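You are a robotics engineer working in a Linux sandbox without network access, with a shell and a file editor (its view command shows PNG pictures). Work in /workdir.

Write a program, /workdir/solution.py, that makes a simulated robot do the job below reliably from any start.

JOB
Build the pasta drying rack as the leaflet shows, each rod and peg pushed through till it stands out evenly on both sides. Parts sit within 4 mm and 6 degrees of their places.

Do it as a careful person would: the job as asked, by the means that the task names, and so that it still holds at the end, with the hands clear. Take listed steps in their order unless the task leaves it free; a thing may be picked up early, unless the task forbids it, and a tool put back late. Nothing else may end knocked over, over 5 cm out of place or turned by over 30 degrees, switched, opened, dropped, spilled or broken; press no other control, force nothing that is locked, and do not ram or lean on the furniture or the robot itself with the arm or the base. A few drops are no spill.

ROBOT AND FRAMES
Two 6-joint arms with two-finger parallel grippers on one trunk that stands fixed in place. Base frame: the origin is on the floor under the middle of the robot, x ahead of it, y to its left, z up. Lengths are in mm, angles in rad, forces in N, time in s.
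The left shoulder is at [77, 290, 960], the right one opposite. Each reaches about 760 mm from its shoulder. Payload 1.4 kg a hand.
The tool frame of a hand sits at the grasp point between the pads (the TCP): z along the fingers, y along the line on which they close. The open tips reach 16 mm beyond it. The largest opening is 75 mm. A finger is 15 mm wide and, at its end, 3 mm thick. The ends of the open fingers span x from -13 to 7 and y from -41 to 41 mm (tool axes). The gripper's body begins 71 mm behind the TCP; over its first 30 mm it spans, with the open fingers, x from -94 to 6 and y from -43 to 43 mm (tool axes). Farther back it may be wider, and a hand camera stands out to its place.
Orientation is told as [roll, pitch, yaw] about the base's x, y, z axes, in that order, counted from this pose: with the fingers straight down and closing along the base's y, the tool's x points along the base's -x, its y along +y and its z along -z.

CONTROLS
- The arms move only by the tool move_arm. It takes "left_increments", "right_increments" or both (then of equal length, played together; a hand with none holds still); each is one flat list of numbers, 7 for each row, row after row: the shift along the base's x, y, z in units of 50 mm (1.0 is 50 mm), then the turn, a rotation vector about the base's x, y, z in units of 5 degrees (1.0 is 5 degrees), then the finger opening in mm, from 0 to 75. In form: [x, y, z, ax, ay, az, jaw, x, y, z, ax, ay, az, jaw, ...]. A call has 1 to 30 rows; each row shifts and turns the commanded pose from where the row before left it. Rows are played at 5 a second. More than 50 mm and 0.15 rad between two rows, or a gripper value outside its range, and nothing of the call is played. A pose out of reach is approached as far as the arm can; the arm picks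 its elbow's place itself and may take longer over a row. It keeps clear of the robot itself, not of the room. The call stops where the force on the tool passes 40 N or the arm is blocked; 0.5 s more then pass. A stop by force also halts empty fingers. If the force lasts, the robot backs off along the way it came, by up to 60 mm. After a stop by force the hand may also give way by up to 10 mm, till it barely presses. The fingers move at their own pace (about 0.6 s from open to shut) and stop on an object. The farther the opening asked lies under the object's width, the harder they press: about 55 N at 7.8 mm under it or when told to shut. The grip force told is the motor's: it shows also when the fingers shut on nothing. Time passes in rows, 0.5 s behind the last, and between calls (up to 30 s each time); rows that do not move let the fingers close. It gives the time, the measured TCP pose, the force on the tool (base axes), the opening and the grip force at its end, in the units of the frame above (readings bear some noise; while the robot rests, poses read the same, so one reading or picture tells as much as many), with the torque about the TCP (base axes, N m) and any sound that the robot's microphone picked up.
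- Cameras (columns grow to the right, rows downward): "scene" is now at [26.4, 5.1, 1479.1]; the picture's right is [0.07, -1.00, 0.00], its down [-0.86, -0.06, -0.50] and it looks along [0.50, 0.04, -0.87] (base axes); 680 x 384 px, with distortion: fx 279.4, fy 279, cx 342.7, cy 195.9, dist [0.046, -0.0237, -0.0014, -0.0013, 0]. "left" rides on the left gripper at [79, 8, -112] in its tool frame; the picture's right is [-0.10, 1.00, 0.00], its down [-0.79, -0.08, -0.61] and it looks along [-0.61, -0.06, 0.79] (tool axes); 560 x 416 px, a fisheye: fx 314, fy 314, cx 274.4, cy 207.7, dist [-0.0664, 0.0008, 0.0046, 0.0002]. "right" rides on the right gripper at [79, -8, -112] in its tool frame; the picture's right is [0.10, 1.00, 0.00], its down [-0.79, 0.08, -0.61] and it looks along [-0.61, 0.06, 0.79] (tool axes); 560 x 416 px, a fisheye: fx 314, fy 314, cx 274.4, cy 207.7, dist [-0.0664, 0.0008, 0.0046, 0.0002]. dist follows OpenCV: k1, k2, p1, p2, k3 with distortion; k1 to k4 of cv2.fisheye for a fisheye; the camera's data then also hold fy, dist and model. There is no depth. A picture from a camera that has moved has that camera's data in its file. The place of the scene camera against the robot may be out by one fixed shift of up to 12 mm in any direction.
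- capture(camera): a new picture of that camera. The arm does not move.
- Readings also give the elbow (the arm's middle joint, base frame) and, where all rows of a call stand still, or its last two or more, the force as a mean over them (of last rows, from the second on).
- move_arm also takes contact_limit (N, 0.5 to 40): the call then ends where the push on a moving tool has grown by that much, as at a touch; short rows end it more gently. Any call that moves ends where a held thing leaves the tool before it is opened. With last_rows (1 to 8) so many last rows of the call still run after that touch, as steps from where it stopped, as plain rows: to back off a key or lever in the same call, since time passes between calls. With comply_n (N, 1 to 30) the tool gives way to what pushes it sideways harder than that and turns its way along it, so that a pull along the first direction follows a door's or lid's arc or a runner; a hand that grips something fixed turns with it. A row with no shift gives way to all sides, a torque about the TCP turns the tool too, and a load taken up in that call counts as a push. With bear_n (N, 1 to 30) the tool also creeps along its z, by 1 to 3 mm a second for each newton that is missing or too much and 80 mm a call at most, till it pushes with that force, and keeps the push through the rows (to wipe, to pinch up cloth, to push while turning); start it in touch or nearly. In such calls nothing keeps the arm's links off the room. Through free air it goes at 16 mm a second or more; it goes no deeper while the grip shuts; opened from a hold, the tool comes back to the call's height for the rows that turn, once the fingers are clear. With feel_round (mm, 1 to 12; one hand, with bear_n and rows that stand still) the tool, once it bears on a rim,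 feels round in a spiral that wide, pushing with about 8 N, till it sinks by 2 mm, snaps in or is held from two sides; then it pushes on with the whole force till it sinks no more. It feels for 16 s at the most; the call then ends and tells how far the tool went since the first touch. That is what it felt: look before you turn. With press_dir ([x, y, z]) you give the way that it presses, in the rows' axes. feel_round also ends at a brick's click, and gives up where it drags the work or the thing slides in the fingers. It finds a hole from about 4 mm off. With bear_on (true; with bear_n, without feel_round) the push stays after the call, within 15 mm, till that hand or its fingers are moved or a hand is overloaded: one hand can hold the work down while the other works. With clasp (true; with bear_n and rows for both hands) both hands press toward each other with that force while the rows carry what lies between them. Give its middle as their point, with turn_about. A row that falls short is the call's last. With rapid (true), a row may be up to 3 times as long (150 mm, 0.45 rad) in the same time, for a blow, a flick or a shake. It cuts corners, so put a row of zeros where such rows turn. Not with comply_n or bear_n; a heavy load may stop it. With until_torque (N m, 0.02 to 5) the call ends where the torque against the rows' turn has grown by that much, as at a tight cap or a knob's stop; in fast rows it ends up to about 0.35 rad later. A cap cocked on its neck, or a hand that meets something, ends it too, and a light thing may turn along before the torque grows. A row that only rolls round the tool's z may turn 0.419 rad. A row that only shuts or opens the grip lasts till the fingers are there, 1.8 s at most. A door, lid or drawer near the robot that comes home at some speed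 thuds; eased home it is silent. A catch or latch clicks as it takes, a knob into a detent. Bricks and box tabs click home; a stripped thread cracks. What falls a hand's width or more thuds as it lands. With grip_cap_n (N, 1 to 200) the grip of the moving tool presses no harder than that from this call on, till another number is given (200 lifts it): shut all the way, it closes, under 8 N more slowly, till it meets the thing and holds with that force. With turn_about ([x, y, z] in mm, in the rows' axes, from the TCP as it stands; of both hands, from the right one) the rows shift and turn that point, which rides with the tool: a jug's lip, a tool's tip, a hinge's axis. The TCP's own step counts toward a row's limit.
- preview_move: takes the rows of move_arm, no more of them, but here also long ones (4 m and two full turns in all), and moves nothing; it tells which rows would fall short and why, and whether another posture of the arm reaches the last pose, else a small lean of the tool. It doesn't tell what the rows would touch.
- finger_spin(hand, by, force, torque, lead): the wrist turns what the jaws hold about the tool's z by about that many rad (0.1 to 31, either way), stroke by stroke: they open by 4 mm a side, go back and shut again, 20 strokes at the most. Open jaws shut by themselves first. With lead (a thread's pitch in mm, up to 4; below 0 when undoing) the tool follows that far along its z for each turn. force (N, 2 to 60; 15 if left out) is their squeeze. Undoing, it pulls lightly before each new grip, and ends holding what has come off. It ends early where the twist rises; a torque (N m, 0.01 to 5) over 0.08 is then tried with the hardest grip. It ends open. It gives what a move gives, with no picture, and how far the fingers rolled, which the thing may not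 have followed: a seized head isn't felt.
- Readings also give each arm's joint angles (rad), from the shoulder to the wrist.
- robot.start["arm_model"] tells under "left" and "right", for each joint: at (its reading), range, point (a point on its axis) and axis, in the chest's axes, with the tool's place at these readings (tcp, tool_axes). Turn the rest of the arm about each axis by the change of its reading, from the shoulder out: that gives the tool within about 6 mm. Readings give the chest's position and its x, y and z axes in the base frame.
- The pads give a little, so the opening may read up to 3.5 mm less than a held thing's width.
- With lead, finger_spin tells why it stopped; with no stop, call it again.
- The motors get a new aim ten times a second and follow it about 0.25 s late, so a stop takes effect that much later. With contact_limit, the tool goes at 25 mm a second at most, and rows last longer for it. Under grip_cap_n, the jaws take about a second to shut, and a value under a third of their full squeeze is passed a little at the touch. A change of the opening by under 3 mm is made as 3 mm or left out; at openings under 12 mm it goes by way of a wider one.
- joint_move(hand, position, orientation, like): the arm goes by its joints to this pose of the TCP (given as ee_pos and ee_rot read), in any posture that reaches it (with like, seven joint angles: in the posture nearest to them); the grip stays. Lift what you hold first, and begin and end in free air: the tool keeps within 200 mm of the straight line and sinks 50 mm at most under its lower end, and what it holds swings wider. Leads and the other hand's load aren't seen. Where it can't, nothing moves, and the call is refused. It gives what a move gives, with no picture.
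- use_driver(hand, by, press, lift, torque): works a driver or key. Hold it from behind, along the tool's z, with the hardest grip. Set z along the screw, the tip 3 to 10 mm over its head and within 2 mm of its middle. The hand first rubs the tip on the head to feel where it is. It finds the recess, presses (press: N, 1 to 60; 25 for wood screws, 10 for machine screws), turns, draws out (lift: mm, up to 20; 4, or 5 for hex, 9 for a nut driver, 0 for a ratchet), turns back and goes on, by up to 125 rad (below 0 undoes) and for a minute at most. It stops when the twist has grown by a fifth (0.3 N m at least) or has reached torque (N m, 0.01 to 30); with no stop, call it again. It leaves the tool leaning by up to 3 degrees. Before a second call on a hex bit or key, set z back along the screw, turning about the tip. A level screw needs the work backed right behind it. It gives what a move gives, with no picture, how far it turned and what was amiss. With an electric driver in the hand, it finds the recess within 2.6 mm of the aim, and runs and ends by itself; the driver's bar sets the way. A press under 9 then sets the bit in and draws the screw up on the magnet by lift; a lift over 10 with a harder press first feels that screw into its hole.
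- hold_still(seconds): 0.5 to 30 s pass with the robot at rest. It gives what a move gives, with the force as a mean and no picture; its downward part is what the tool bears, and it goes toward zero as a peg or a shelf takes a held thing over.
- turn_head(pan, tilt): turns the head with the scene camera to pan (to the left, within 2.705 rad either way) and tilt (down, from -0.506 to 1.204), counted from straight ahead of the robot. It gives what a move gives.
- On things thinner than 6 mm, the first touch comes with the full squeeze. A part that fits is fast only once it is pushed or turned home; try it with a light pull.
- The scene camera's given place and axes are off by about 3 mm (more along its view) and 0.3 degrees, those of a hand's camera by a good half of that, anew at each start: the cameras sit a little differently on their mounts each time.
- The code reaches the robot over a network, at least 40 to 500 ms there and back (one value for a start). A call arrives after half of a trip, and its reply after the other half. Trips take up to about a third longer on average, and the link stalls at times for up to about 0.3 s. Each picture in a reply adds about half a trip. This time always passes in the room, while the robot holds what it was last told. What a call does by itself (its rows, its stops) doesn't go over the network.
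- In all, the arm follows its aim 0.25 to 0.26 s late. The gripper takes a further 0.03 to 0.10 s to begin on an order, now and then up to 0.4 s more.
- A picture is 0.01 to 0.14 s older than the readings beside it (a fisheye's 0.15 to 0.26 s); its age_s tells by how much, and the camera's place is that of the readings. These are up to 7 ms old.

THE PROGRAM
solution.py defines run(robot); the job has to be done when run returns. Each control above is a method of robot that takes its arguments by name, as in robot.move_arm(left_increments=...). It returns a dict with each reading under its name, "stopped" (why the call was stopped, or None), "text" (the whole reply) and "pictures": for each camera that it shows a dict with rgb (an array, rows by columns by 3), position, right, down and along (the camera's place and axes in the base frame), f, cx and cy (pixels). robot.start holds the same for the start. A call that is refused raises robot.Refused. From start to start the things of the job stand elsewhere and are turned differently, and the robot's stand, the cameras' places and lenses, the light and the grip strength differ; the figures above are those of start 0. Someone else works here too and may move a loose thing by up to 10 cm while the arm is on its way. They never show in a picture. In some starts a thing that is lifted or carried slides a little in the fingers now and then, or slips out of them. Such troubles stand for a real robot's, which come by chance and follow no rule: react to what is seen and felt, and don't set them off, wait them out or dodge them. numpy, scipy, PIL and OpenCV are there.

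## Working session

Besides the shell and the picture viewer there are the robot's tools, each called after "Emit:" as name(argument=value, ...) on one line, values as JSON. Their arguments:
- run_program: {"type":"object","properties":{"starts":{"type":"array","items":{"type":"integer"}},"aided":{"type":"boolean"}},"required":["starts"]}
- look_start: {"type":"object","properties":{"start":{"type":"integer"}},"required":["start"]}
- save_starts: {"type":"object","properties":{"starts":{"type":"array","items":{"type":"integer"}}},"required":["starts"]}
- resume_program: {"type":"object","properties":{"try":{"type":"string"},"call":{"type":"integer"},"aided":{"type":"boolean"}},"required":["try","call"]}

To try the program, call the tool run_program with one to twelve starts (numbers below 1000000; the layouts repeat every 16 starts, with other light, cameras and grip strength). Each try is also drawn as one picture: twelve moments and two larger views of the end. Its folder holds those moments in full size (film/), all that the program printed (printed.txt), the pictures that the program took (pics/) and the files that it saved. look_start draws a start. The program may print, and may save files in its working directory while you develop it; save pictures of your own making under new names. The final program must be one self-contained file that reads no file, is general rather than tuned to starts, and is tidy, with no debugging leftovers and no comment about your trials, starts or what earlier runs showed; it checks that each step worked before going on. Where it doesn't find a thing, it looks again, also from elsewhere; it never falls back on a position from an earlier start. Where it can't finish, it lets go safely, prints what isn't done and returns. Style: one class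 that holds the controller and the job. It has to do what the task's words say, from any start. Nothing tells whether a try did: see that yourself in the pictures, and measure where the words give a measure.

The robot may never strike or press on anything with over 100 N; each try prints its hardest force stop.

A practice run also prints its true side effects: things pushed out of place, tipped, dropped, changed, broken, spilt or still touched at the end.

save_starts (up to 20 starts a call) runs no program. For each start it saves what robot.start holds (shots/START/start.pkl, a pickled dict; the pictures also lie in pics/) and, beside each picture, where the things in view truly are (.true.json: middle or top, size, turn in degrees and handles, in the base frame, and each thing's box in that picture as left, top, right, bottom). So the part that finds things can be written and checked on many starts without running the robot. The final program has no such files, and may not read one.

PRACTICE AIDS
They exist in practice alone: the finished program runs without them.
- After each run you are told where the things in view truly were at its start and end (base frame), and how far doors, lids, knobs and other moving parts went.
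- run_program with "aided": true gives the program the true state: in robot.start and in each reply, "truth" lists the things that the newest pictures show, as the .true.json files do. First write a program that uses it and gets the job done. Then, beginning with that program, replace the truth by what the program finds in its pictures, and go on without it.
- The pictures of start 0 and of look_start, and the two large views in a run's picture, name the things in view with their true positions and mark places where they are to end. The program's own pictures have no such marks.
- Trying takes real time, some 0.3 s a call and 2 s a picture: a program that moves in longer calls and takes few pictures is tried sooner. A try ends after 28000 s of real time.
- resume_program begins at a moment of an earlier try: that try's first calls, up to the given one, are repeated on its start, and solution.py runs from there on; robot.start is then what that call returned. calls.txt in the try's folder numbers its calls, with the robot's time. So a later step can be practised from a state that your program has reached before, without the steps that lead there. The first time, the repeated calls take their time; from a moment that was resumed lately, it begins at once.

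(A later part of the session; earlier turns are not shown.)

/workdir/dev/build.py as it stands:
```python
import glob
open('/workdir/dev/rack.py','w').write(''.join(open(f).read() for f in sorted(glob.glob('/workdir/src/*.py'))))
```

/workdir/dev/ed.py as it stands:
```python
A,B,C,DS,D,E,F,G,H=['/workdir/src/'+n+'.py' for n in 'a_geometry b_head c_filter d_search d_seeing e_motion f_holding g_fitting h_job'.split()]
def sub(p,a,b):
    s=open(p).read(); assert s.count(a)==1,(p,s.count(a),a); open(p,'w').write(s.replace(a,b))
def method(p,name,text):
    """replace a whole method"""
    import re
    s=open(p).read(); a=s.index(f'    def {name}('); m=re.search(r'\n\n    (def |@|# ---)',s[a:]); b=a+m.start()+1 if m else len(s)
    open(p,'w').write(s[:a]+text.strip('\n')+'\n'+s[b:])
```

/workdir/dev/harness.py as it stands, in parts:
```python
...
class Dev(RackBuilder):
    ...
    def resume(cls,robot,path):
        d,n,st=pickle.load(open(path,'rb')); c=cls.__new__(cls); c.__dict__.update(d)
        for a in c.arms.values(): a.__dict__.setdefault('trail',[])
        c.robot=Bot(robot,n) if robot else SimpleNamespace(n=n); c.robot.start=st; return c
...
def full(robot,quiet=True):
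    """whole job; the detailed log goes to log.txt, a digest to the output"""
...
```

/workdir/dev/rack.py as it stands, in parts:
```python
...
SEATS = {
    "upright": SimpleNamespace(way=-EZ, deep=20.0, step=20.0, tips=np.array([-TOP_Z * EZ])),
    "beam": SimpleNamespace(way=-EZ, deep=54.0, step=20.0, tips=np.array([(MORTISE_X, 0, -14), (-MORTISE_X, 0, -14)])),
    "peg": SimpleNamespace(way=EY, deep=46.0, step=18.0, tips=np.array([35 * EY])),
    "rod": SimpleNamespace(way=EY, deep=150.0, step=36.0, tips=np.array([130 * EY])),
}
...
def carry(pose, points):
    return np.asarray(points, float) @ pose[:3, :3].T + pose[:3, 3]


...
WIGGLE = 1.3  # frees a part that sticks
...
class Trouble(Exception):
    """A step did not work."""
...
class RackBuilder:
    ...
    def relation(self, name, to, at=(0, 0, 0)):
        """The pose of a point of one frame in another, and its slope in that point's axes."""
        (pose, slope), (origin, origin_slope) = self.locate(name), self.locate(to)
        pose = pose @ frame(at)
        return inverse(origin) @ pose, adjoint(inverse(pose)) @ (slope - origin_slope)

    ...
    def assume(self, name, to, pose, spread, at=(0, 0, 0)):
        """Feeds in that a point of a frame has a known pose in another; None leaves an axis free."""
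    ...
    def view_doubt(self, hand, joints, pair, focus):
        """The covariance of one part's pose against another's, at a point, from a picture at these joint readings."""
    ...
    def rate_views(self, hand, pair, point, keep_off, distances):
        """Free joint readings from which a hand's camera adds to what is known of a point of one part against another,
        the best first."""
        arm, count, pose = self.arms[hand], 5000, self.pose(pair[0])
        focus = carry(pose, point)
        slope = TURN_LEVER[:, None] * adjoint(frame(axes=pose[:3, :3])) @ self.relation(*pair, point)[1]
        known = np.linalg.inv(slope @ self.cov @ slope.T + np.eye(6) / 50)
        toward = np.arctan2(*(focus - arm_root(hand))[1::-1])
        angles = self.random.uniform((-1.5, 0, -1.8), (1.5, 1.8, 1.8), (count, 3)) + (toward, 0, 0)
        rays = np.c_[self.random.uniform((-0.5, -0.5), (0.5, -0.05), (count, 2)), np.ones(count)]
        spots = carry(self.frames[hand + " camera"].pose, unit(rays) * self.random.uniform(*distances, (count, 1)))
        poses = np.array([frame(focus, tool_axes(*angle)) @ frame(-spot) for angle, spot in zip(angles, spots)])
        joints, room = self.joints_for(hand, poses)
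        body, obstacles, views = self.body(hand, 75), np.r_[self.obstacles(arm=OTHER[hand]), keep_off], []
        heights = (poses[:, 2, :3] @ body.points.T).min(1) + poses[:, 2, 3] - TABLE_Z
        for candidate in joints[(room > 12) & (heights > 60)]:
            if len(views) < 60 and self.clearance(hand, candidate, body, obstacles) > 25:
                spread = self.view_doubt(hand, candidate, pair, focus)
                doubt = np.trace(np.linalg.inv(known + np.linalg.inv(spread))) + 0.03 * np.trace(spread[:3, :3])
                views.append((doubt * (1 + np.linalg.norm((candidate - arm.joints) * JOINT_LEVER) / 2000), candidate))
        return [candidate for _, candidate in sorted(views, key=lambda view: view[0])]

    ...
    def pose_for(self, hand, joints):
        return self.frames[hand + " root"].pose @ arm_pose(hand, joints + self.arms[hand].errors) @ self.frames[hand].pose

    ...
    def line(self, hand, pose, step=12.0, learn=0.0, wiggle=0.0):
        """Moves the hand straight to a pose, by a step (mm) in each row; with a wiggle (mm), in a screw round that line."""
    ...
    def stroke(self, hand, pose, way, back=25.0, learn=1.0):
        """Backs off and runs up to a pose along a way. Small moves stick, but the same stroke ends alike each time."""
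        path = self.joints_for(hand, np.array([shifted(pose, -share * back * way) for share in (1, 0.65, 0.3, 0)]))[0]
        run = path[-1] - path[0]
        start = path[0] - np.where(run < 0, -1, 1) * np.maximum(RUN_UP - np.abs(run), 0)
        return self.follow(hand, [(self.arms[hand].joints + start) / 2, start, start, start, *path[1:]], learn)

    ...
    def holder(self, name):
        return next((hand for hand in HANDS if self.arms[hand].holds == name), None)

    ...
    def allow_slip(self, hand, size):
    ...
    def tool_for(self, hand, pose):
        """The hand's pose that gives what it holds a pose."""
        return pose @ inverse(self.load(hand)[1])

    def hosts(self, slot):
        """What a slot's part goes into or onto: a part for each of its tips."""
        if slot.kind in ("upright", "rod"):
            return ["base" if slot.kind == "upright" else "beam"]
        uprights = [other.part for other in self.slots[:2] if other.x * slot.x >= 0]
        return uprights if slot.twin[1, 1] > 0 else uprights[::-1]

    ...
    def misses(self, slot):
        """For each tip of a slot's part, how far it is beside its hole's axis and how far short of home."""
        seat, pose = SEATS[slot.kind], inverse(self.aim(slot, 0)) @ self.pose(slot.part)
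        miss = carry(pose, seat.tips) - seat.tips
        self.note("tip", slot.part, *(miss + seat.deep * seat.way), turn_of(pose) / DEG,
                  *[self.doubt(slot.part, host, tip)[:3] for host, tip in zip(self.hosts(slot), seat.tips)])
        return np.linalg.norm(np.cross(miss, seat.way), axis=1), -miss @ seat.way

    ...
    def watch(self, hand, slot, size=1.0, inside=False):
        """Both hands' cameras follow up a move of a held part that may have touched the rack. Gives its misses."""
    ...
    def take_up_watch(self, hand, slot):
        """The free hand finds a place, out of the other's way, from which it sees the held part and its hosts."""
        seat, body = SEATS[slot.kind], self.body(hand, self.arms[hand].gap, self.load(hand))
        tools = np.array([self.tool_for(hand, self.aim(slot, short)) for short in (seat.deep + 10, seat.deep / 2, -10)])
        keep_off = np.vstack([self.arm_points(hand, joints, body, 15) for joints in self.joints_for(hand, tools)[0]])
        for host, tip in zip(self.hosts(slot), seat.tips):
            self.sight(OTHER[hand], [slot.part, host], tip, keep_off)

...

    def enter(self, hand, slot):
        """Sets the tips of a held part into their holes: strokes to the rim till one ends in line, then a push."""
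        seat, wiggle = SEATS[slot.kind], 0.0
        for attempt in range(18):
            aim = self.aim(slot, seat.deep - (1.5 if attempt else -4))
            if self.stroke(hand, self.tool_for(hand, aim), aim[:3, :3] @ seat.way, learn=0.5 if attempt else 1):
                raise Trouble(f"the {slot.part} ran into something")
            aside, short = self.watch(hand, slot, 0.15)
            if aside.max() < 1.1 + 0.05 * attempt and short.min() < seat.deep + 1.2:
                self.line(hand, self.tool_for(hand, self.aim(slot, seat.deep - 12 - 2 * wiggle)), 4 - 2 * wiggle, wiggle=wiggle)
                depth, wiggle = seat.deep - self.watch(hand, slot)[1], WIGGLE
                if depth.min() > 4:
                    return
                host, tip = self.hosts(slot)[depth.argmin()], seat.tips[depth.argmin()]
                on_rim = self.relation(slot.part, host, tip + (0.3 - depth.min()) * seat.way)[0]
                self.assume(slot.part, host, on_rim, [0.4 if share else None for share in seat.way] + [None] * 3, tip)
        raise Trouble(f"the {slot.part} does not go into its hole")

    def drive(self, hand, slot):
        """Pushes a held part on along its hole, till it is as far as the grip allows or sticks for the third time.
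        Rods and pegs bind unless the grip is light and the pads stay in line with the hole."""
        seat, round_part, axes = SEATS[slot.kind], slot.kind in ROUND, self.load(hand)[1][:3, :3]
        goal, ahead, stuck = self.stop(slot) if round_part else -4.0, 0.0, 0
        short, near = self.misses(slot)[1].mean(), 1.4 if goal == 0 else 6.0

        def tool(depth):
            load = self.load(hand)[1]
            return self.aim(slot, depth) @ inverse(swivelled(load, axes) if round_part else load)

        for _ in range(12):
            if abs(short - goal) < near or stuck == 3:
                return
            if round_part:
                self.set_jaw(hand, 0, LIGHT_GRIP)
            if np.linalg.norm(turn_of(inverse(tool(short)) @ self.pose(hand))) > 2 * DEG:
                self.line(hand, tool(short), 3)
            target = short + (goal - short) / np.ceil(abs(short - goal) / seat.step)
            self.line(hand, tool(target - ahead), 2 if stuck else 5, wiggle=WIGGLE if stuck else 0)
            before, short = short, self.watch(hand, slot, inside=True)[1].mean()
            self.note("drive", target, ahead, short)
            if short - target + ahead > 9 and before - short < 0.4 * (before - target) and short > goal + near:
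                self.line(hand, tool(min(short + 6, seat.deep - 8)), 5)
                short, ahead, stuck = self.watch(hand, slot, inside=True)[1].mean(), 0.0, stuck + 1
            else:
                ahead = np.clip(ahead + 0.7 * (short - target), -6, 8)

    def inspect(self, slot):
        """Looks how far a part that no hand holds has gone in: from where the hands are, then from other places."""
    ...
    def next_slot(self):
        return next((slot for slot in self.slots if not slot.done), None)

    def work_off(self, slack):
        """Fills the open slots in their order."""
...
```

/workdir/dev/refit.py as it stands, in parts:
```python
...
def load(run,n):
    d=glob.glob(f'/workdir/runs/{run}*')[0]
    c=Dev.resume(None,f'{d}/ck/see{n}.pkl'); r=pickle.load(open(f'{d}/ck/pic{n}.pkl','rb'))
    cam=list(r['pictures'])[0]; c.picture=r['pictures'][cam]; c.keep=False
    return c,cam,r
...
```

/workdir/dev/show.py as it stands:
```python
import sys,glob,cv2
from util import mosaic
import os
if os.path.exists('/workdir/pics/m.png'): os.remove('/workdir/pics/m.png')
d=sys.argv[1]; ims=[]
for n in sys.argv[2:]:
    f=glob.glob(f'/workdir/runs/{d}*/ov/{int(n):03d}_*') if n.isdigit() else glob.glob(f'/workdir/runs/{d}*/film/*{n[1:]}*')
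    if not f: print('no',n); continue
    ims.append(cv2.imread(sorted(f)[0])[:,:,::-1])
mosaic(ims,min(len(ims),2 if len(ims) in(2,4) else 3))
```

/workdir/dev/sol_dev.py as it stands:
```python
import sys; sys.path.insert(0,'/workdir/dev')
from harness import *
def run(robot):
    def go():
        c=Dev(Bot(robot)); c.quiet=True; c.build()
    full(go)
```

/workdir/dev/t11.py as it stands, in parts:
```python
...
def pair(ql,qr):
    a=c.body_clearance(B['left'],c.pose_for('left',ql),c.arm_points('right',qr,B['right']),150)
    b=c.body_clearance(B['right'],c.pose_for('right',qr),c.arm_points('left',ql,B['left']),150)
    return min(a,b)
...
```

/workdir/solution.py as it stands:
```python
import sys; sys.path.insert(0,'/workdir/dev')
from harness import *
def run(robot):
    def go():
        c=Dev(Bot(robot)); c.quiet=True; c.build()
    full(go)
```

```bash
cd /workdir; sed -n 226,336p runs/033_start57/log.txt | cut -c1-170
```

```text
[403] tip rod 2 [-187.89 -158.28 -184.48] [ 0.03 -0.    4.22] [1.15 1.39 0.95]
[410] grasp rod 2 25 [-1.08 -2.22 -0.5 ]
[411] grasp rod 2 0 [0.67 0.69 0.02]
[412] closed rod 2 10.8
[419] see left bem:0.98/941 ro2:0.67/221 pe0:0.59/88
[419] sight ['rod 2', 'beam'] [] [0.96 1.22 0.27]
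[422] sight ['rod 2', 'beam'] [] [0.21 0.51 0.26]
[425] tip rod 2 [-1.94 -4.14 -0.53] [-0.04  0.12  0.19] [0.17 0.73 0.76]
[428] tip rod 2 [-0.44  1.09 -0.05] [ 0.09  0.22 -0.13] [0.16 0.75 0.85]
[431] tip rod 2 [-0.25  1.22  0.51] [ 0.98 -0.05 -2.11] [0.21 0.87 2.13]
[434] tip rod 2 [ 1.74 -0.02 -0.61] [-0.13 -0.15  0.2 ] [0.19 0.63 2.08]
[437] tip rod 2 [-1.04  0.32 -2.08] [-0.17  0.21  0.03] [0.18 0.63 2.01]
[440] tip rod 2 [ 0.33  0.49 -1.43] [-0.35 -0.19  0.09] [0.18 0.64 1.96]
[443] tip rod 2 [-1.4   0.31 -0.37] [ 0.1   0.08 -0.21] [0.18 0.65 1.91]
[446] tip rod 2 [ 0.87  0.46 -1.16] [-0.29  0.    0.12] [0.17 0.68 1.88]
[449] tip rod 2 [ 0.87  0.78 -0.83] [-0.24 -0.25 -0.05] [0.17 0.67 1.85]
[452] tip rod 2 [ 2.93  0.45 -6.78] [-2.3  -0.14 -1.4 ] [0.21 0.79 2.58]
[455] tip rod 2 [-0.09 14.17  1.91] [-0.43 -0.11  2.82] [0.2  0.64 2.48]
[458] tip rod 2 [-2.26  0.24 -0.08] [ 0.49  0.24 -0.66] [0.27 0.69 2.47]
[461] tip rod 2 [0.87 0.19 1.47] [ 0.32  0.01 -0.48] [0.23 0.66 2.33]
[464] tip rod 2 [0.64 0.21 0.88] [ 0.22 -0.17 -0.44] [0.21 0.65 2.23]
[467] tip rod 2 [ 1.99  0.6  -6.75] [-1.32  0.   -1.5 ] [0.24 0.84 2.8 ]
[470] tip rod 2 [ 2.02 -0.26 -1.77] [-0.32  0.01  0.06] [0.22 0.6  2.62]
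[473] tip rod 2 [-1.95 -0.31 -1.3 ] [-0.01  0.26  0.16] [0.21 0.61 2.47]
[476] tip rod 2 [ 1.33  0.05 -1.53] [-0.26 -0.08  0.02] [0.2  0.63 2.35]
[479] tip rod 2 [ 0.97  0.   -0.83] [-0.13 -0.06 -0.16] [0.19 0.64 2.25]
[482] tip rod 2 [ 2.83  0.55 -3.9 ] [-2.24 -0.15 -1.54] [0.23 0.82 2.81]
[485] tip rod 2 [-0.05  1.26  2.52] [0.33 0.27 0.1 ] [0.21 0.67 2.63]
[488] tip rod 2 [-1.59 -0.29 -3.52] [-0.4  0.1  0.2] [0.2  0.67 2.49]
Trouble: the rod 2 does not go into its hole.
[488] tip rod 2 [-1.59 -0.29 -3.52] [-0.4 -0.   0.2] [0.2  0.67 2.49]
[491] tip rod 2 [ -1.01 -22.64   2.16] [0.61 0.   0.46] [1.17 1.02 2.66]
[495] sight ['rod 2', 'beam'] [] [0.96 2.12 1.58]
[498] sight ['rod 2', 'beam'] [] [0.2  0.68 0.68]
[500] see left bem:0.94/687 ro2:0.68/233 pe0:0.71/110
[500] sight ['rod 2', 'beam'] [] [0.18 0.61 0.6 ]
[503] tip rod 2 [-2.5  -0.23  3.37] [ 0.87  0.02 -0.32] [0.4  0.81 1.22]
[505] see left bem:0.96/695 ro2:0.73/236 pe0:0.65/113
[506] tip rod 2 [ 0.65  0.24 -0.89] [-0.   -0.02 -0.55] [0.4  0.86 1.25]
[508] see left bem:0.94/649 ro2:0.71/252 pe0:0.63/117
[509] tip rod 2 [ 1.96  0.76 -3.59] [-0.23 -0.17 -1.61] [0.5  0.96 1.86]
[511] see left bem:0.96/662 ro2:0.70/263 pe0:0.69/114
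[512] tip rod 2 [ 0.84  0.17 -1.04] [-0.25  0.03  0.22] [0.52 0.62 1.79]
[515] tip rod 2 [0.7  2.16 1.63] [ 0.22 -0.1   0.15] [0.51 0.65 1.71]
[518] tip rod 2 [0.83 1.82 1.88] [ 0.5   0.03 -0.41] [0.49 0.68 1.68]
[521] tip rod 2 [-0.61  0.37 -2.47] [-0.4  -0.01  0.09] [0.49 0.7  1.66]
[524] tip rod 2 [-0.17  0.43 -0.56] [-0.07  0.32 -0.18] [0.49 0.75 1.64]
[526] see left bem:0.94/651 ro2:0.77/269 pe0:0.64/117
[527] tip rod 2 [ 1.59  0.61 -8.4 ] [-2.2  -0.38 -1.  ] [0.58 0.9  2.16]
[529] see left bem:0.97/691 ro2:0.67/239 pe0:0.65/111
[530] tip rod 2 [ 0.47 13.82  2.3 ] [-0.51  0.21  2.52] [0.61 0.68 2.07]
[533] tip rod 2 [-1.82  0.01  0.52] [ 0.29  0.08 -0.59] [0.57 0.77 1.95]
[536] tip rod 2 [-0.42  0.34 -0.51] [ 0.26 -0.07 -0.27] [0.54 0.77 1.86]
[539] tip rod 2 [ 2.91  0.88 -4.46] [-0.53 -0.3  -1.91] [0.59 0.86 2.26]
[541] see left bem:0.95/675 ro2:0.74/265 pe0:0.57/116
[542] tip rod 2 [ 2.28  0.11 -0.6 ] [-0.17 -0.29 -0.05] [0.59 0.61 2.09]
[544] see left bem:0.96/676 ro2:0.69/260 pe0:0.66/114
[545] tip rod 2 [ 1.1   0.39 -1.78] [-0.12 -0.18  0.01] [0.57 0.62 1.99]
[547] see left bem:0.96/694 ro2:0.65/236 pe0:0.65/111
[548] tip rod 2 [ 0.75 13.72  1.67] [-0.59 -0.18  2.06] [0.58 0.67 1.97]
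[550] see left bem:0.95/697 ro2:0.77/230 pe0:0.61/112
[551] tip rod 2 [-1.83  0.38 -0.12] [ 0.3   0.46 -0.83] [0.55 0.72 1.9 ]
[554] tip rod 2 [-1.22  0.42  0.35] [ 0.23 -0.09  0.03] [0.55 0.74 1.82]
[557] tip rod 2 [ 2.26  0.88 -5.72] [-0.73 -0.27 -1.71] [0.59 0.86 2.25]
[559] see left bem:0.93/674 ro2:0.73/259 pe0:0.65/114
[560] tip rod 2 [ 0.04  0.33 -0.69] [-0.3  -0.15  0.22] [0.59 0.59 2.04]
[563] tip rod 2 [ 3.05  0.77 -6.84] [-1.45 -0.21 -0.83] [0.61 0.77 2.33]
[565] see left bem:0.94/678 ro2:0.67/261 pe0:0.58/111
[566] tip rod 2 [-0.02 -0.07 -2.46] [-0.28  0.22  0.31] [0.6  0.6  2.12]
[568] see left bem:0.93/677 ro2:0.69/253 pe0:0.63/113
[569] tip rod 2 [-0.87  0.11 -0.91] [-0.    0.05 -0.01] [0.57 0.62 1.97]
[571] see left bem:0.94/647 ro2:0.70/270 pe0:0.74/106
[572] tip rod 2 [ 1.02  0.49 -6.06] [-2.2  -0.12 -1.25] [0.61 0.8  2.31]
Trouble: the rod 2 does not go into its hole.
[572] tip rod 2 [ 1.02  0.34 -5.99] [-2.18 -0.   -1.25] [0.61 0.36 2.29]
[575] tip rod 2 [  3.32 -24.13  -0.79] [-1.55  0.01 -1.28] [1.26 0.89 2.44]
[580] see left bae:0.99/821 bem:1.00/602 up1:0.71/335 pe0:0.36/54
[580] sight ['rod 2', 'beam'] [] [1.05 1.06 0.73]
[582] see left bem:0.96/516 pe0:0.60/105
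[582] sight ['rod 2', 'beam'] [] [0.24 0.94 1.15]
[584] see left bae:1.00/718 bem:0.98/729 up1:0.89/441 pe0:0.37/72
[584] sight ['rod 2', 'beam'] [] [0.22 0.81 0.36]
[586] see left bae:1.00/715 bem:0.99/735 up1:0.83/440 pe0:0.29/72
[587] tip rod 2 [-3.38 -3.44 -1.14] [-0.05  0.46  0.05] [0.73 0.95 0.75]
[589] see left bae:1.00/712 bem:0.99/739 up1:0.87/440 pe0:0.36/72
[590] tip rod 2 [0.7  1.01 0.69] [-0.03 -0.23 -0.11] [0.77 0.96 0.81]
[592] see left bae:1.00/709 bem:1.00/739 up1:0.81/440 pe0:0.37/72
[593] tip rod 2 [ 0.91 11.82  0.25] [-0.16 -0.24  0.04] [0.84 1.05 0.88]
[596] see left bae:1.00/709 bem:0.98/723 up1:0.89/440 ro2:0.79/166 pe0:0.50/72
[597] tip rod 2 [ 0.31 43.75 -0.05] [ 0.   -0.18  0.19] [0.33 0.63 0.37]
[597] drive 103.63516138073985 0.0 106.24528691433721
[599] see left bae:1.00/709 bem:0.99/711 pe0:0.39/72
[600] tip rod 2 [ 0.28 79.89  0.17] [-0.04 -0.16 -0.02] [0.3  0.42 0.33]
[600] drive 70.83019127622481 1.8270878735181582 70.10522320852682
[602] see left bae:1.00/705 bem:0.97/727 pe0:0.39/73
[603] see right bae:0.60/78 ro1:1.00/404
[603] tip rod 2 [  0.2  112.27  -0.86] [-0.49 -0.08  0.  ] [0.39 0.39 0.42]
[603] drive 35.05261160426341 1.3196102261295677 37.730833039874256
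[605] see left bae:1.00/691 bem:0.98/718 pe0:0.42/72
[606] tip rod 2 [ -0.47 132.32  -1.13] [-0.37  0.36  0.45] [0.39 0.32 0.44]
[606] drive 18.865416519937128 3.1943652310571586 17.68364921494978
[608] see left bae:0.99/691 bem:0.99/725 pe0:0.44/72
[609] tip rod 2 [ -0.29 149.97  -0.44] [-0.28  0.38  0.23] [0.41 0.31 0.49]
[609] drive 0.0 2.367128117566016 0.03496138182680397
[609] tip rod 2 [ -0.29 149.97  -0.44] [-0.28  0.38  0.23] [0.41 0.31 0.49]
[611] tip rod 2 [ -0.29 149.97  -0.44] [-0.28 -0.    0.23] [0.41 0.31 0.49]
[612] inspect rod 2 [] [  0.98 343.02  12.02]
[613] see left bae:1.00/684 bem:0.97/726 pe0:0.50/72
[613] inspect rod 2 [] [  0.87 390.92  10.13]
[613] tip rod 2 [  1.08 149.93  -0.01] [ 0.11  0.   -0.35] [0.4  0.39 0.48]
[613] DONE rod 2 t=1182 real=860
```

```bash
cd /workdir/dev; python show.py 033_start57 448 449 451 452 454 455
```

```text
(no output)
```

View /workdir/pics/m.png

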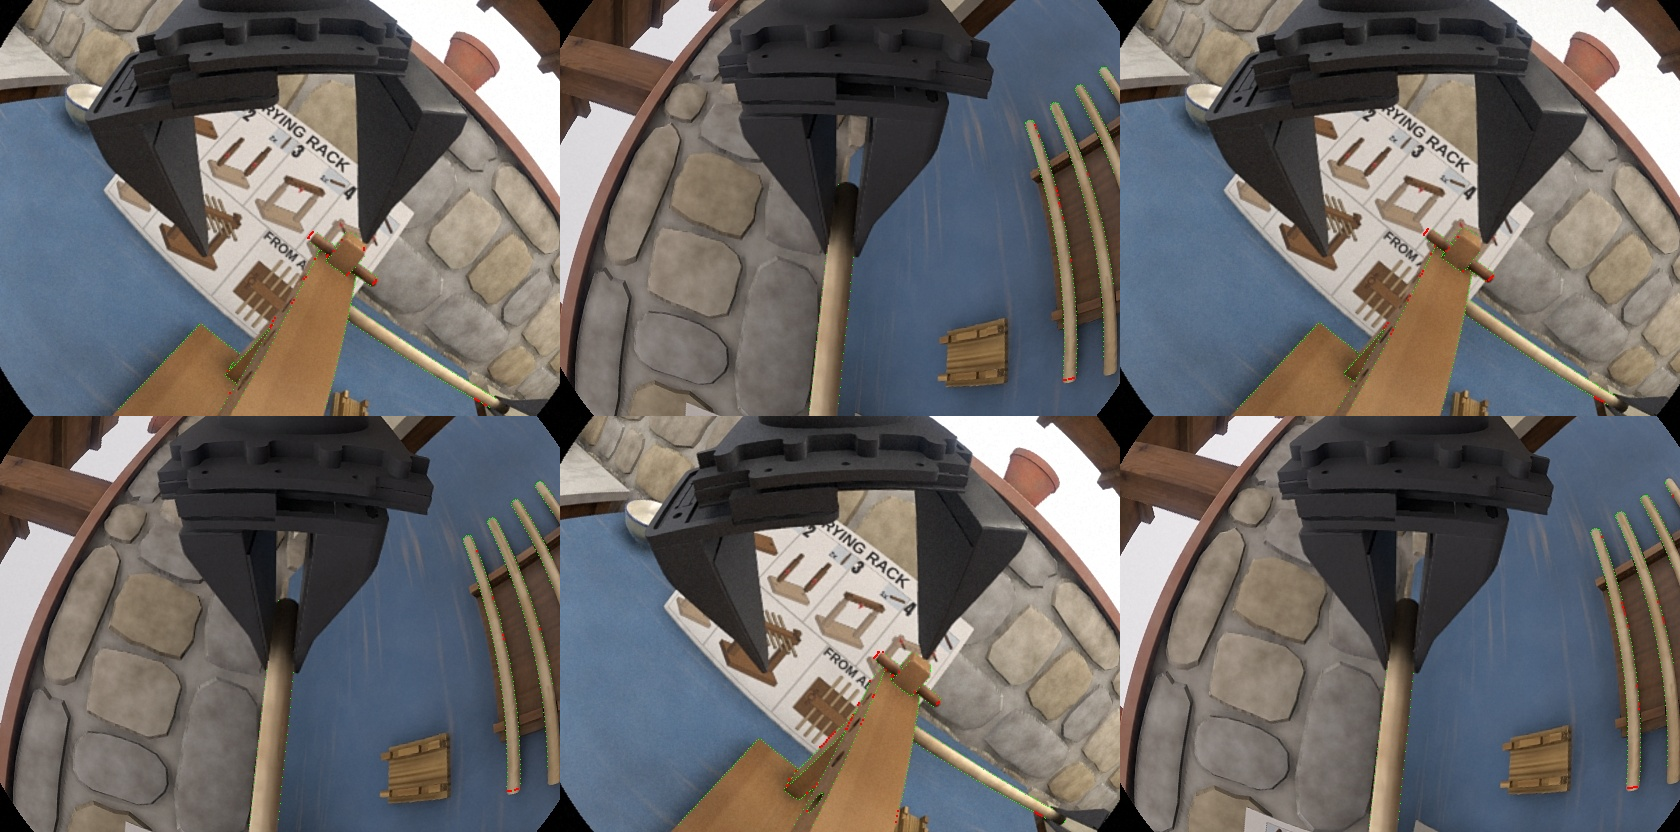

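```bash
cd /workdir/dev; cat > t40.py <<'E'
import sys,re,glob,numpy as np
for f in sorted(sum((glob.glob(f'/workdir/runs/{r}*/log.txt') for r in sys.argv[1:]),[])):
    out=[];cur=None
    for l in open(f):
        if ' sight ' in l and (cur is None or not cur): cur=[]
        elif ' tip ' in l and cur is not None:
            v=[np.array(x.split(),float) for x in re.findall(r'\[([-\d. e]+)\]',l)[1:]]; name=l.split()[2]
            k=(len(v)-1)//2; cur.append((v[0],v[-1]))
        elif (' drive ' in l or 'Trouble' in l or 'DONE' in l) and cur:
            lat=[0,2] if name in('rod','peg') else [0,1]
            if abs(cur[0][0][1 if name in('rod','peg') else 2])<8: out.append('%s:%d(%.1f)%s'%(name[:2],len(cur),np.median([c[1][lat].max() for c in cur]),'!' if 'Trouble' in l else ''))
            cur=None
    print(f.split('/')[3],' '.join(out))
E
python t40.py 027 028 033
```

```text
027_start33 up:6(0.8) up:4(0.4) be:4(0.9) pe:9(0.4) pe:9(0.4) ro:4(1.0) ro:4(0.8) ro:4(0.8) ro:4(1.0) ro:4(1.1)
027_start34 up:4(0.4) up:4(0.6) be:6(0.7) pe:5(0.3)! pe:4(0.4)! ro:4(1.0) ro:4(0.8) ro:6(1.0) ro:9(1.1) ro:5(0.6)
027_start35 up:6(0.3) up:6(0.4) be:3(1.0) be:5(0.6) pe:6(0.3)!
028_start36 up:4(0.6) up:6(0.3) be:4(0.7) pe:10(0.5) pe:9(0.4) ro:4(0.8) ro:5(0.9) ro:5(0.6) ro:4(1.1) ro:4(1.3)
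028_start37 up:8(0.3) up:4(0.3) be:4(0.7) pe:13(0.4) pe:8(0.4) ro:4(1.0) ro:17(2.6) ro:5(1.2) ro:4(0.6) ro:4(1.3)
028_start38 up:17(0.6)
028_start41 up:14(0.8) up:4(0.4)
033_start54 up:5(0.7) up:5(0.3) be:5(0.7) pe:10(0.4) pe:8(0.5) ro:4(0.8) ro:8(1.1) ro:5(0.9) ro:5(1.0) ro:5(1.3)
033_start57 up:8(1.1) up:6(0.3) be:4(0.2) pe:7(0.7) pe:9(0.5) ro:22(2.3)! ro:24(2.0)! ro:4(0.8) ro:5(0.7) ro:4(0.9) ro:7(1.2) ro:6(1.4)
```

```bash
cd /workdir/dev; python - <<'E'
from ed import *
method(G,'enter','''
    def enter(self, hand, slot):
        """Sets the tips of a held part into their holes: strokes to the rim till one ends in line, then a push.
        A push that fails rocks the rack, so the next stroke aims where the rack stood before."""
        seat, pushes, rocked = SEATS[slot.kind], 0, False
        aim = self.aim(slot, seat.deep + 4)
        for attempt in range(18):
            if self.stroke(hand, self.tool_for(hand, aim), aim[:3, :3] @ seat.way, learn=0.5 if attempt else 1):
                raise Trouble(f"the {slot.part} ran into something")
            aside, short = self.watch(hand, slot, 1.0 if rocked else 0.15)
            if rocked and pushes % 3 == 0:
                self.take_up_watch(hand, slot)
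                aside, short = self.misses(slot)
            if short.max() < seat.deep - 6 and aside.max() < 3:
                return
            aim = self.aim(slot, seat.deep - 1.5)
            rocked = aside.max() < 1.1 + 0.05 * attempt and short.min() < seat.deep + 1.2
            if rocked:
                wiggle, pushes = WIGGLE * (pushes > 0), pushes + 1
                self.line(hand, self.tool_for(hand, self.aim(slot, seat.deep - 12 - 2 * wiggle)), 4 - 2 * wiggle, wiggle=wiggle)
                depth = seat.deep - self.watch(hand, slot)[1]
                if depth.min() > 4:
                    return
                host, tip = self.hosts(slot)[depth.argmin()], seat.tips[depth.argmin()]
                on_rim = self.relation(slot.part, host, tip + (0.3 - depth.min()) * seat.way)[0]
                self.assume(slot.part, host, on_rim, [0.4 if share else None for share in seat.way] + [None] * 3, tip)
        raise Trouble(f"the {slot.part} does not go into its hole")
''')
sub(G,'''            else:
                ahead = np.clip(ahead + 0.7 * (short - target), -6, 8)
''','''            elif (short - goal) * (before - goal) < 0:
                ahead, near = -0.6 * ahead, max(near, 2.1)
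            else:
                ahead = np.clip(ahead + 0.7 * (short - target), -6, 8)
''')
sub(D,'''        """Free joint readings from which a hand's camera adds to what is known of a point of one part against another,
        the best first."""
        arm, count, pose = self.arms[hand], 5000, self.pose(pair[0])
        focus = carry(pose, point)
''','''        """Free joint readings from which a hand's camera adds to what is known of a point of one part against another,
        the best first. A held part may swivel between the pads at any time, which its own hand's camera hardly sees."""
        arm, count, pose, cov = self.arms[hand], 5000, self.pose(pair[0]), self.cov.copy()
        focus = carry(pose, point)
        if self.holder(pair[0]):
            self.allow_slip(self.holder(pair[0]), 0.3)
''')
sub(D,'''        known = np.linalg.inv(slope @ self.cov @ slope.T + np.eye(6) / 50)
''','''        known, self.cov = np.linalg.inv(slope @ self.cov @ slope.T + np.eye(6) / 10), cov
''')
E
python build.py; grep -n "see4[0-9][0-9]" <(ls ../runs/033_start57/ck) | head -20; sed -n 400,425p ../runs/033_start57/calls.txt | cut -c1-100
```

```text
595:see402.pkl
596:see403.pkl
597:see407.pkl
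598:see410.pkl
599:see415.pkl
600:see419.pkl
601:see422.pkl
602:see424.pkl
603:see425.pkl
604:see427.pkl
605:see428.pkl
606:see430.pkl
607:see431.pkl
608:see433.pkl
609:see434.pkl
610:see436.pkl
611:see437.pkl
612:see439.pkl
613:see440.pkl
614:see442.pkl
400 850.7 s move_arm
401 852.8 s move_arm
402 852.9 s capture
403 853.6 s capture
404 862.0 s move_arm
405 868.8 s move_arm
406 874.6 s move_arm
407 874.8 s capture
408 877.0 s move_arm
409 879.4 s move_arm
410 879.6 s capture
411 882.3 s move_arm
412 884.0 s move_arm
413 886.4 s move_arm
414 891.0 s move_arm
415 891.1 s capture
416 900.4 s move_arm
417 902.1 s move_arm
418 904.0 s move_arm
419 904.1 s capture
420 913.7 s move_arm
421 915.9 s move_arm
422 916.1 s capture
423 918.9 s move_arm
424 919.1 s capture
425 919.5 s capture
```

```bash
cd /workdir/dev; cat refit.py | head -30; cat > t41.py <<'E'
from harness import *
import sys
c=Dev.resume(None,'/workdir/runs/033_start57/ck/see%s.pkl'%sys.argv[1]); c.robot.start=pickle.load(open('/workdir/shots/9/start.pkl','rb'))
slot=c.next_slot(); hand=c.holder(slot.part); o=OTHER[hand]
def sight(h,pair,point,keep):
    for dist in ((170,330),(330,480)):
        t=time.time(); V=c.rate_views(h,pair,point,keep,dist); print(dist,len(V),'%.1f s'%(time.time()-t))
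        f=carry(c.pose(pair[0]),point); R=c.pose(pair[0])[:3,:3]
        for v in V[:6]+V[-2:]:
            eye=(c.pose_for(h,v)@c.frames[h+' camera'].pose)[:3,3]; S=c.view_doubt(h,v,pair,f)
            print(((eye-f)@R).round(),np.sqrt(np.diag(R.T@S[:3,:3]@R)).round(2))
c.sight=sight; c.take_up_watch(hand,slot)
E
export OMP_NUM_THREADS=1 OPENBLAS_NUM_THREADS=1; python t41.py 419;  python t41.py 422
```

```text
"""python refit.py RUN N [wanted,..] [zoom cx cy half]: redo a see offline"""
from harness import *
import sys
def load(run,n):
    d=glob.glob(f'/workdir/runs/{run}*')[0]
    c=Dev.resume(None,f'{d}/ck/see{n}.pkl'); r=pickle.load(open(f'{d}/ck/pic{n}.pkl','rb'))
    cam=list(r['pictures'])[0]; c.picture=r['pictures'][cam]; c.keep=False
    return c,cam,r
if __name__=='__main__':
    os.chdir('/tmp')
    c,cam,r=load(sys.argv[1],int(sys.argv[2])); W=sys.argv[3].split(',') if len(sys.argv)>3 else []
    pic=c.picture; e=c.expected_edges(cam,pic,c.parts()); z=4
    a=overlay(c,cam,pic,z,(e,np.ones(len(e.pixels),bool),None))
    before={n:c.pose(n) for n in W}
    print(c.see(cam,W,fresh=False),{k:np.round(v,2) for k,v in c.fits.items() if v.length>20})
    for n in W: print(n,offset(inverse(before[n])@c.pose(n))*(1,1,1,57,57,57))
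    c.fit_picture(cam,pic,c.parts()); b=overlay(c,cam,pic,z)
    u,v=project(pic,carry(inverse(c.pose(cam+' camera')),c.pose(W[0])[:3,3])); u,v=(559-u)*z,(415-v)*z; H=int(sys.argv[4])*z if len(sys.argv)>4 else 90*z
    u,v=int(np.clip(u,H,560*z-H)),int(np.clip(v,H,416*z-H))
    mosaic([x[v-H:v+H,u-H:u+H] for x in (a,b)],2)
(170, 330) 60 1.8 s
[174. 225.  61.] [2.59 3.18 1.19]
[-193.  199.  105.] [2.63 2.74 1.46]
[ 85. 241. 137.] [1.43 3.4  2.17]
[ 91. 215. 228.] [1.24 2.68 2.83]
[-170.  184.  127.] [2.48 2.78 1.87]
[ 88. 256.  81.] [2.75 4.02 2.53]
[-62. 263.  96.] [4.41 4.01 4.15]
[-93. 249. 135.] [4.44 4.01 4.17]
(330, 480) 60 0.9 s
[ 92. 287. 230.] [1.2  3.15 2.61]
[ 97. 250. 272.] [1.21 2.75 2.94]
[128. 346.  65.] [3.6  4.37 2.24]
[133. 353. -27.] [3.98 4.32 1.43]
[-101.  342.   30.] [3.73 4.08 1.54]
[-111.  389.   41.] [3.69 4.09 1.78]
[-183.  208.  344.] [3.87 4.04 4.15]
[-147.  281.  273.] [4.25 4.1  4.27]
(170, 330) 60 2.1 s
[-192.  208.  117.] [2.59 2.82 1.62]
[158. 182. 147.] [2.27 2.62 2.09]
[-184.  180.  157.] [2.5  2.56 2.13]
[149. 211. 117.] [2.17 3.01 1.7 ]
[110. 205.  76.] [1.97 3.35 1.34]
[134. 188. 161.] [1.95 2.7  2.3 ]
[-94. 279. 127.] [4.5  4.02 4.17]
[-67. 305.  78.] [4.86 4.77 4.6 ]
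(330, 480) 60 1.0 s
[ 29. 174. 338.] [0.67 2.02 3.62]
[ 65. 211. 272.] [0.98 2.54 3.16]
[-99. 150. 376.] [1.18 1.84 3.77]
[ 16. 193. 387.] [0.72 2.09 3.75]
[ -8. 142. 388.] [0.79 1.72 3.93]
[-26. 234. 320.] [0.66 2.65 3.38]
[-180.  285.  283.] [4.21 4.07 4.18]
[-174.  368.  226.] [5.01 4.66 4.83]
```

```bash
cd /workdir; cat > dev/sol_res.py <<'E'
import sys; sys.path.insert(0,'/workdir/dev')
from harness import *
CK='/workdir/runs/033_start57/ck/done4.pkl'; UPTO=7
def run(robot):
    def go():
        c=Dev.resume(robot,CK); c.quiet=True; c.slots=c.slots[:UPTO]; c.work_off(FIRST_SLACK)
    full(go)
E
cp dev/sol_res.py solution.py
```

```text
(no output)
```

Emit:
resume_program(try="033_start57", call=403)

```text
start 57: the program ran to its end; ended at 1034 s after 94 calls; force stops 0; side effects: none; picture: runs/034_start57/film.png
truly, at the start (base frame, mm): rack base middle [560.0, -60.0, 751.0], turned 85.0 degrees; top beam middle [577.0, 130.0, 754.0], turned -97.0 degrees; upright middle [558.0, 218.0, 751.0], turned 1.0 degrees; locking peg middle [702.0, -270.0, 761.0], turned -88.0 degrees; upright middle [536.0, 325.0, 751.0], turned 15.0 degrees; locking peg middle [742.0, -268.0, 761.0], turned -88.0 degrees; drying rod middle [436.0, -357.0, 762.0], turned -90.0 degrees; drying rod middle [474.0, -357.0, 762.0], turned -90.0 degrees; drying rod middle [512.0, -357.0, 762.0], turned -90.0 degrees; drying rod middle [550.0, -357.0, 762.0], turned -90.0 degrees; drying rod middle [588.0, -358.0, 762.0], turned -90.0 degrees; rod rest middle [512.0, -357.0, 751.0], turned -90.0 degrees
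truly, at the end (base frame, mm): rack base middle [560.0, -60.0, 751.0], turned 85.0 degrees; top beam middle [560.0, -60.0, 946.0], turned 85.0 degrees; upright middle [448.0, -51.0, 864.0], turned -94.0 degrees; locking peg middle [672.0, -70.0, 966.0], turned -94.0 degrees; upright middle [672.0, -69.0, 864.0], turned -94.0 degrees; locking peg middle [448.0, -51.0, 966.0], turned -94.0 degrees; drying rod middle [636.0, -67.0, 945.0], turned -95.0 degrees; drying rod middle [598.0, -64.0, 945.0], turned -95.0 degrees; drying rod middle [512.0, -357.0, 762.0], turned -90.0 degrees; drying rod middle [550.0, -357.0, 762.0], turned -90.0 degrees; drying rod middle [588.0, -358.0, 762.0], turned -90.0 degrees; peg rest middle [707.0, -264.0, 750.0], turned -88.0 degrees; rod rest middle [512.0, -357.0, 751.0], turned -90.0 degrees; leaflet middle [871.0, 52.0, 873.0], turned -97.0 degrees
real 125 s
```

```bash
cd /workdir; grep -v " see " runs/034_start57/log.txt | cut -c1-150 | head -50
```

```text
[403] tip rod 2 [-187.89 -158.28 -184.48] [ 0.03 -0.    4.22] [1.15 1.39 0.95]
[410] grasp rod 2 25 [-1.15 -1.85  0.2 ]
[411] grasp rod 2 0 [ 0.67 -0.58 -0.34]
[412] closed rod 2 10.8
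[419] sight ['rod 2', 'beam'] [] [1.  1.3 0.3]
[421] sight ['rod 2', 'beam'] [] [0.62 1.18 0.29]
[423] sight ['rod 2', 'beam'] [] [0.43 1.04 0.28]
[426] tip rod 2 [-1.08 -4.21 -1.69] [-0.27  0.02 -0.04] [0.7  1.11 0.69]
[429] tip rod 2 [-1.04  0.86  0.43] [0.01 0.09 0.22] [0.71 1.1  0.69]
[432] tip rod 2 [ 1.01 12.02  0.53] [0.03 0.14 0.05] [0.78 1.17 0.83]
[436] tip rod 2 [ 0.09 46.61 -0.15] [-0.1  -0.05  0.1 ] [0.33 0.49 0.35]
[436] drive 103.48235004638151 0.0 103.39200102495727
[439] tip rod 2 [-0.19 79.7  -0.19] [-0.18 -0.32  0.19] [0.31 0.36 0.34]
[439] drive 68.92800068330484 -0.0632443149969717 70.30135085169552
[442] tip rod 2 [ -0.01 115.32  -0.75] [-0.21 -0.3   0.24] [0.42 0.35 0.44]
[442] drive 35.15067542584776 0.8981008028764988 34.6764911715718
[445] tip rod 2 [ -0.47 149.62  -0.07] [-0.09  0.05  0.2 ] [0.39 0.28 0.48]
[445] drive 0.0 0.566171824883326 0.37832549383756486
[445] tip rod 2 [ -0.47 149.62  -0.07] [-0.09  0.05  0.2 ] [0.39 0.28 0.48]
[447] tip rod 2 [ -0.47 149.62  -0.07] [-0.09  0.    0.2 ] [0.39 0.28 0.48]
[448] inspect rod 2 [] [  1.   363.5   12.05]
[449] inspect rod 2 [] [  0.93 433.77  26.45]
[449] tip rod 2 [  0.55 149.55  -0.17] [ 0.05  0.   -0.19] [0.39 0.33 0.47]
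[449] DONE rod 2 t=944 real=407
[449] tip rod 3 [-111.25 -153.6  -184.61] [ 0.15 -0.01  4.28] [0.78 0.65 0.69]
[458] grasp rod 3 25 [-1.57 -1.44 -2.79]
[459] grasp rod 3 0 [ 0.63 -0.58  0.66]
[460] closed rod 3 10.8
[466] sight ['rod 3', 'beam'] [] [0.84 1.34 0.57]
[468] sight ['rod 3', 'beam'] [] [0.32 0.97 0.27]
[471] tip rod 3 [-2.18 -4.45 -1.24] [-0.18  0.33  0.16] [0.53 1.12 0.59]
[474] tip rod 3 [ 0.31  1.15 -0.54] [-0.16  0.08 -0.04] [0.56 1.15 0.62]
[477] tip rod 3 [-0.01 11.55 -0.17] [0.07 0.11 0.08] [0.63 1.29 0.75]
[481] tip rod 3 [-0.46 46.49 -0.08] [-0.08 -0.22  0.41] [0.3  0.45 0.34]
[481] drive 103.83463422080536 0.0 103.51272968595637
[484] tip rod 3 [-0.14 81.27  0.03] [-0.15 -0.42  0.11] [0.28 0.35 0.33]
[484] drive 69.00848645730426 -0.225333174394288 68.73496371531584
[487] tip rod 3 [ -0.46 113.79  -0.36] [-0.23  0.01  0.16] [0.33 0.32 0.37]
[487] drive 34.36748185765792 -0.41679909378617874 36.214198754165324
[490] tip rod 3 [  0.02 132.63  -1.08] [-0.37 -0.06  0.28] [0.39 0.34 0.43]
[490] drive 18.107099377082662 0.8759027337690029 17.37045827367399
[493] tip rod 3 [  0.02 149.63  -0.46] [-0.22 -0.09 -0.05] [0.38 0.29 0.42]
[493] drive 0.0 0.3602539613829322 0.37281607978553666
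[493] tip rod 3 [  0.02 149.63  -0.46] [-0.22 -0.09 -0.05] [0.38 0.29 0.42]
[495] tip rod 3 [  0.02 149.63  -0.46] [-0.22 -0.   -0.05] [0.38 0.29 0.42]
[496] inspect rod 3 [] [  0.92 366.16  23.77]
[497] inspect rod 3 [] [  1.   363.54  12.04]
[497] tip rod 3 [  0.96 149.71  -0.33] [-0.05  0.   -0.36] [0.36 0.3  0.41]
[497] DONE rod 3 t=1033 real=468
real 125 s
```

```bash
cd /workdir; cp dev/sol_dev.py solution.py
```

```text
(no output)
```

Emit:
run_program(starts=[48,51,55,56])

```text
start 48: the program ran to its end; ended at 1219 s after 636 calls; force stops 0; side effects: none; picture: runs/035_start48/film.png
truly, at the start (base frame, mm): rack base middle [559.0, 46.0, 751.0], turned -95.0 degrees; top beam middle [587.0, 208.0, 754.0], turned -92.0 degrees; upright middle [537.0, 305.0, 751.0], turned 6.0 degrees; locking peg middle [613.0, -128.0, 761.0], turned -89.0 degrees; upright middle [534.0, 408.0, 751.0], turned 20.0 degrees; locking peg middle [653.0, -128.0, 761.0], turned -89.0 degrees; drying rod middle [356.0, -257.0, 762.0], turned -93.0 degrees; drying rod middle [394.0, -259.0, 762.0], turned -93.0 degrees; drying rod middle [432.0, -261.0, 762.0], turned -93.0 degrees; drying rod middle [470.0, -263.0, 762.0], turned -93.0 degrees; drying rod middle [508.0, -265.0, 762.0], turned -93.0 degrees; rod rest middle [432.0, -261.0, 751.0], turned -93.0 degrees; peg rest middle [633.0, -128.0, 750.0], turned -89.0 degrees
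truly, at the end (base frame, mm): rack base middle [559.0, 47.0, 751.0], turned -94.0 degrees; top beam middle [560.0, 47.0, 946.0], turned -94.0 degrees; upright middle [448.0, 55.0, 864.0], turned -94.0 degrees; locking peg middle [671.0, 38.0, 966.0], turned -94.0 degrees; upright middle [671.0, 38.0, 864.0], turned -94.0 degrees; locking peg middle [448.0, 55.0, 966.0], turned -95.0 degrees; drying rod middle [636.0, 41.0, 945.0], turned -94.0 degrees; drying rod middle [598.0, 44.0, 945.0], turned -95.0 degrees; drying rod middle [559.0, 47.0, 945.0], turned -94.0 degrees; drying rod middle [522.0, 49.0, 945.0], turned -96.0 degrees; drying rod middle [485.0, 54.0, 945.0], turned -94.0 degrees; rod rest middle [431.0, -261.0, 751.0], turned -93.0 degrees
The rack is built.
real 848 s

start 51: the program ran to its end; ended at 1463 s after 603 calls; force stops 0; side effects: none; picture: runs/035_start51/film.png
truly, at the start (base frame, mm): rack base middle [421.0, 91.0, 751.0], turned -113.0 degrees; top beam middle [381.0, 265.0, 754.0], turned -91.0 degrees; upright middle [466.0, 364.0, 751.0], turned 3.0 degrees; locking peg middle [533.0, -134.0, 761.0], turned -93.0 degrees; upright middle [455.0, 431.0, 751.0], turned 4.0 degrees; locking peg middle [573.0, -137.0, 761.0], turned -93.0 degrees; drying rod middle [279.0, -211.0, 762.0], turned -99.0 degrees; drying rod middle [316.0, -217.0, 762.0], turned -99.0 degrees; drying rod middle [354.0, -223.0, 762.0], turned -99.0 degrees; drying rod middle [391.0, -229.0, 762.0], turned -99.0 degrees; drying rod middle [429.0, -236.0, 762.0], turned -99.0 degrees; rod rest middle [354.0, -223.0, 751.0], turned -99.0 degrees; peg rest middle [553.0, -135.0, 750.0], turned -93.0 degrees
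truly, at the end (base frame, mm): rack base middle [421.0, 91.0, 751.0], turned -113.0 degrees; top beam middle [421.0, 91.0, 946.0], turned -113.0 degrees; upright middle [318.0, 134.0, 864.0], turned -113.0 degrees; locking peg middle [526.0, 49.0, 966.0], turned -113.0 degrees; upright middle [525.0, 48.0, 864.0], turned -113.0 degrees; locking peg middle [319.0, 135.0, 966.0], turned -112.0 degrees; drying rod middle [491.0, 62.0, 945.0], turned -113.0 degrees; drying rod middle [457.0, 76.0, 945.0], turned -113.0 degrees; drying rod middle [422.0, 90.0, 945.0], turned -113.0 degrees; drying rod middle [352.0, 121.0, 946.0], turned -113.0 degrees; drying rod middle [387.0, 107.0, 945.0], turned -113.0 degrees; rod rest middle [352.0, -223.0, 751.0], turned -100.0 degrees
[476] STOPPED move_arm stopped in row 7 (right hand): the held thing left the tool; the commanded pose is now the measured one
Trouble: the rod 4 slipped out of the fingers.
The rack is built.
real 953 s

start 55: the program ran to its end; ended at 1878 s after 726 calls; force stops 0; side effects: none; picture: runs/035_start55/film.png
truly, at the start (base frame, mm): rack base middle [507.0, -36.0, 751.0], turned 77.0 degrees; top beam middle [448.0, 150.0, 754.0], turned -98.0 degrees; upright middle [388.0, 225.0, 751.0], turned 2.0 degrees; locking peg middle [603.0, -208.0, 761.0], turned -127.0 degrees; upright middle [448.0, 381.0, 751.0], turned 36.0 degrees; locking peg middle [635.0, -233.0, 761.0], turned -127.0 degrees; drying rod middle [329.0, -322.0, 762.0], turned -77.0 degrees; drying rod middle [366.0, -314.0, 762.0], turned -77.0 degrees; drying rod middle [403.0, -305.0, 762.0], turned -77.0 degrees; drying rod middle [440.0, -297.0, 762.0], turned -77.0 degrees; drying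 rod middle [477.0, -288.0, 762.0], turned -77.0 degrees; rod rest middle [403.0, -305.0, 751.0], turned -77.0 degrees; peg rest middle [619.0, -221.0, 750.0], turned -127.0 degrees
truly, at the end (base frame, mm): rack base middle [507.0, -36.0, 751.0], turned 77.0 degrees; top beam middle [508.0, -36.0, 946.0], turned -103.0 degrees; upright middle [617.0, -61.0, 864.0], turned -103.0 degrees; locking peg middle [616.0, -61.0, 966.0], turned -102.0 degrees; upright middle [398.0, -11.0, 864.0], turned -103.0 degrees; locking peg middle [398.0, -11.0, 966.0], turned -103.0 degrees; drying rod middle [718.0, -514.0, 746.0], turned 73.0 degrees; drying rod middle [581.0, -53.0, 945.0], turned -103.0 degrees; drying rod middle [544.0, -45.0, 945.0], turned -103.0 degrees; drying rod middle [501.0, -65.0, 945.0], turned -103.0 degrees; drying rod middle [477.0, -288.0, 762.0], turned -77.0 degrees; rod rest middle [402.0, -305.0, 751.0], turned -77.0 degrees
Trouble: the rod 0 cannot be seen in the expected place.
Trouble: the rod 0 cannot be seen in the expected place.
Trouble: the rod 0 cannot be seen in the expected place.
Trouble: the rod 0 cannot be seen in the expected place.
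Trouble: the rod 0 cannot be taken in the expected place.
Trouble: the rod 1 cannot be seen in the expected place.
Trouble: the rod 2 cannot be seen in the expected place.
Trouble: the rod 3 cannot be seen in the expected place.
Trouble: the rod 3 cannot be seen in the expected place.
Trouble: the rod 3 cannot be seen in the expected place.
Trouble: the rod 3 cannot be seen in the expected place.
Trouble: cannot see how far the rod 3 has gone in.
Trouble: cannot see how far the rod 3 has gone in.
Trouble: cannot see how far the rod 3 has gone in.
Trouble: cannot see how far the rod 3 has gone in.
Trouble: cannot see how far the rod 3 has gone in.
Giving up.
Not done, or not confirmed: the rod at 0 mm along the base, the rod at -38 mm along the base, the rod at -76 mm along the base.
real 1280 s

start 56: the program ran to its end; ended at 1353 s after 589 calls; force stops 0; side effects: none; picture: runs/035_start56/film.png
truly, at the start (base frame, mm): rack base middle [546.0, -106.0, 751.0], turned -98.0 degrees; top beam middle [532.0, 42.0, 754.0], turned -89.0 degrees; upright middle [591.0, 138.0, 751.0], turned -8.0 degrees; locking peg middle [660.0, -319.0, 761.0], turned -90.0 degrees; upright middle [566.0, 251.0, 751.0], turned -12.0 degrees; locking peg middle [700.0, -319.0, 761.0], turned -90.0 degrees; drying rod middle [373.0, -391.0, 762.0], turned -100.0 degrees; drying rod middle [410.0, -398.0, 762.0], turned -100.0 degrees; drying rod middle [448.0, -404.0, 762.0], turned -100.0 degrees; drying rod middle [485.0, -411.0, 762.0], turned -100.0 degrees; drying rod middle [522.0, -418.0, 762.0], turned -100.0 degrees; rod rest middle [448.0, -404.0, 751.0], turned -100.0 degrees
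truly, at the end (base frame, mm): rack base middle [546.0, -106.0, 751.0], turned -98.0 degrees; top beam middle [546.0, -105.0, 946.0], turned -98.0 degrees; upright middle [436.0, -89.0, 864.0], turned -98.0 degrees; locking peg middle [657.0, -121.0, 966.0], turned -98.0 degrees; upright middle [657.0, -122.0, 864.0], turned -98.0 degrees; locking peg middle [436.0, -88.0, 966.0], turned -98.0 degrees; drying rod middle [621.0, -117.0, 945.0], turned -98.0 degrees; drying rod middle [584.0, -112.0, 945.0], turned -98.0 degrees; drying rod middle [546.0, -107.0, 945.0], turned -98.0 degrees; drying rod middle [509.0, -101.0, 945.0], turned -98.0 degrees; drying rod middle [471.0, -93.0, 945.0], turned -98.0 degrees; rod rest middle [448.0, -404.0, 751.0], turned -100.0 degrees
Trouble: no free way for the right hand.
The rack is built.
real 858 s
```

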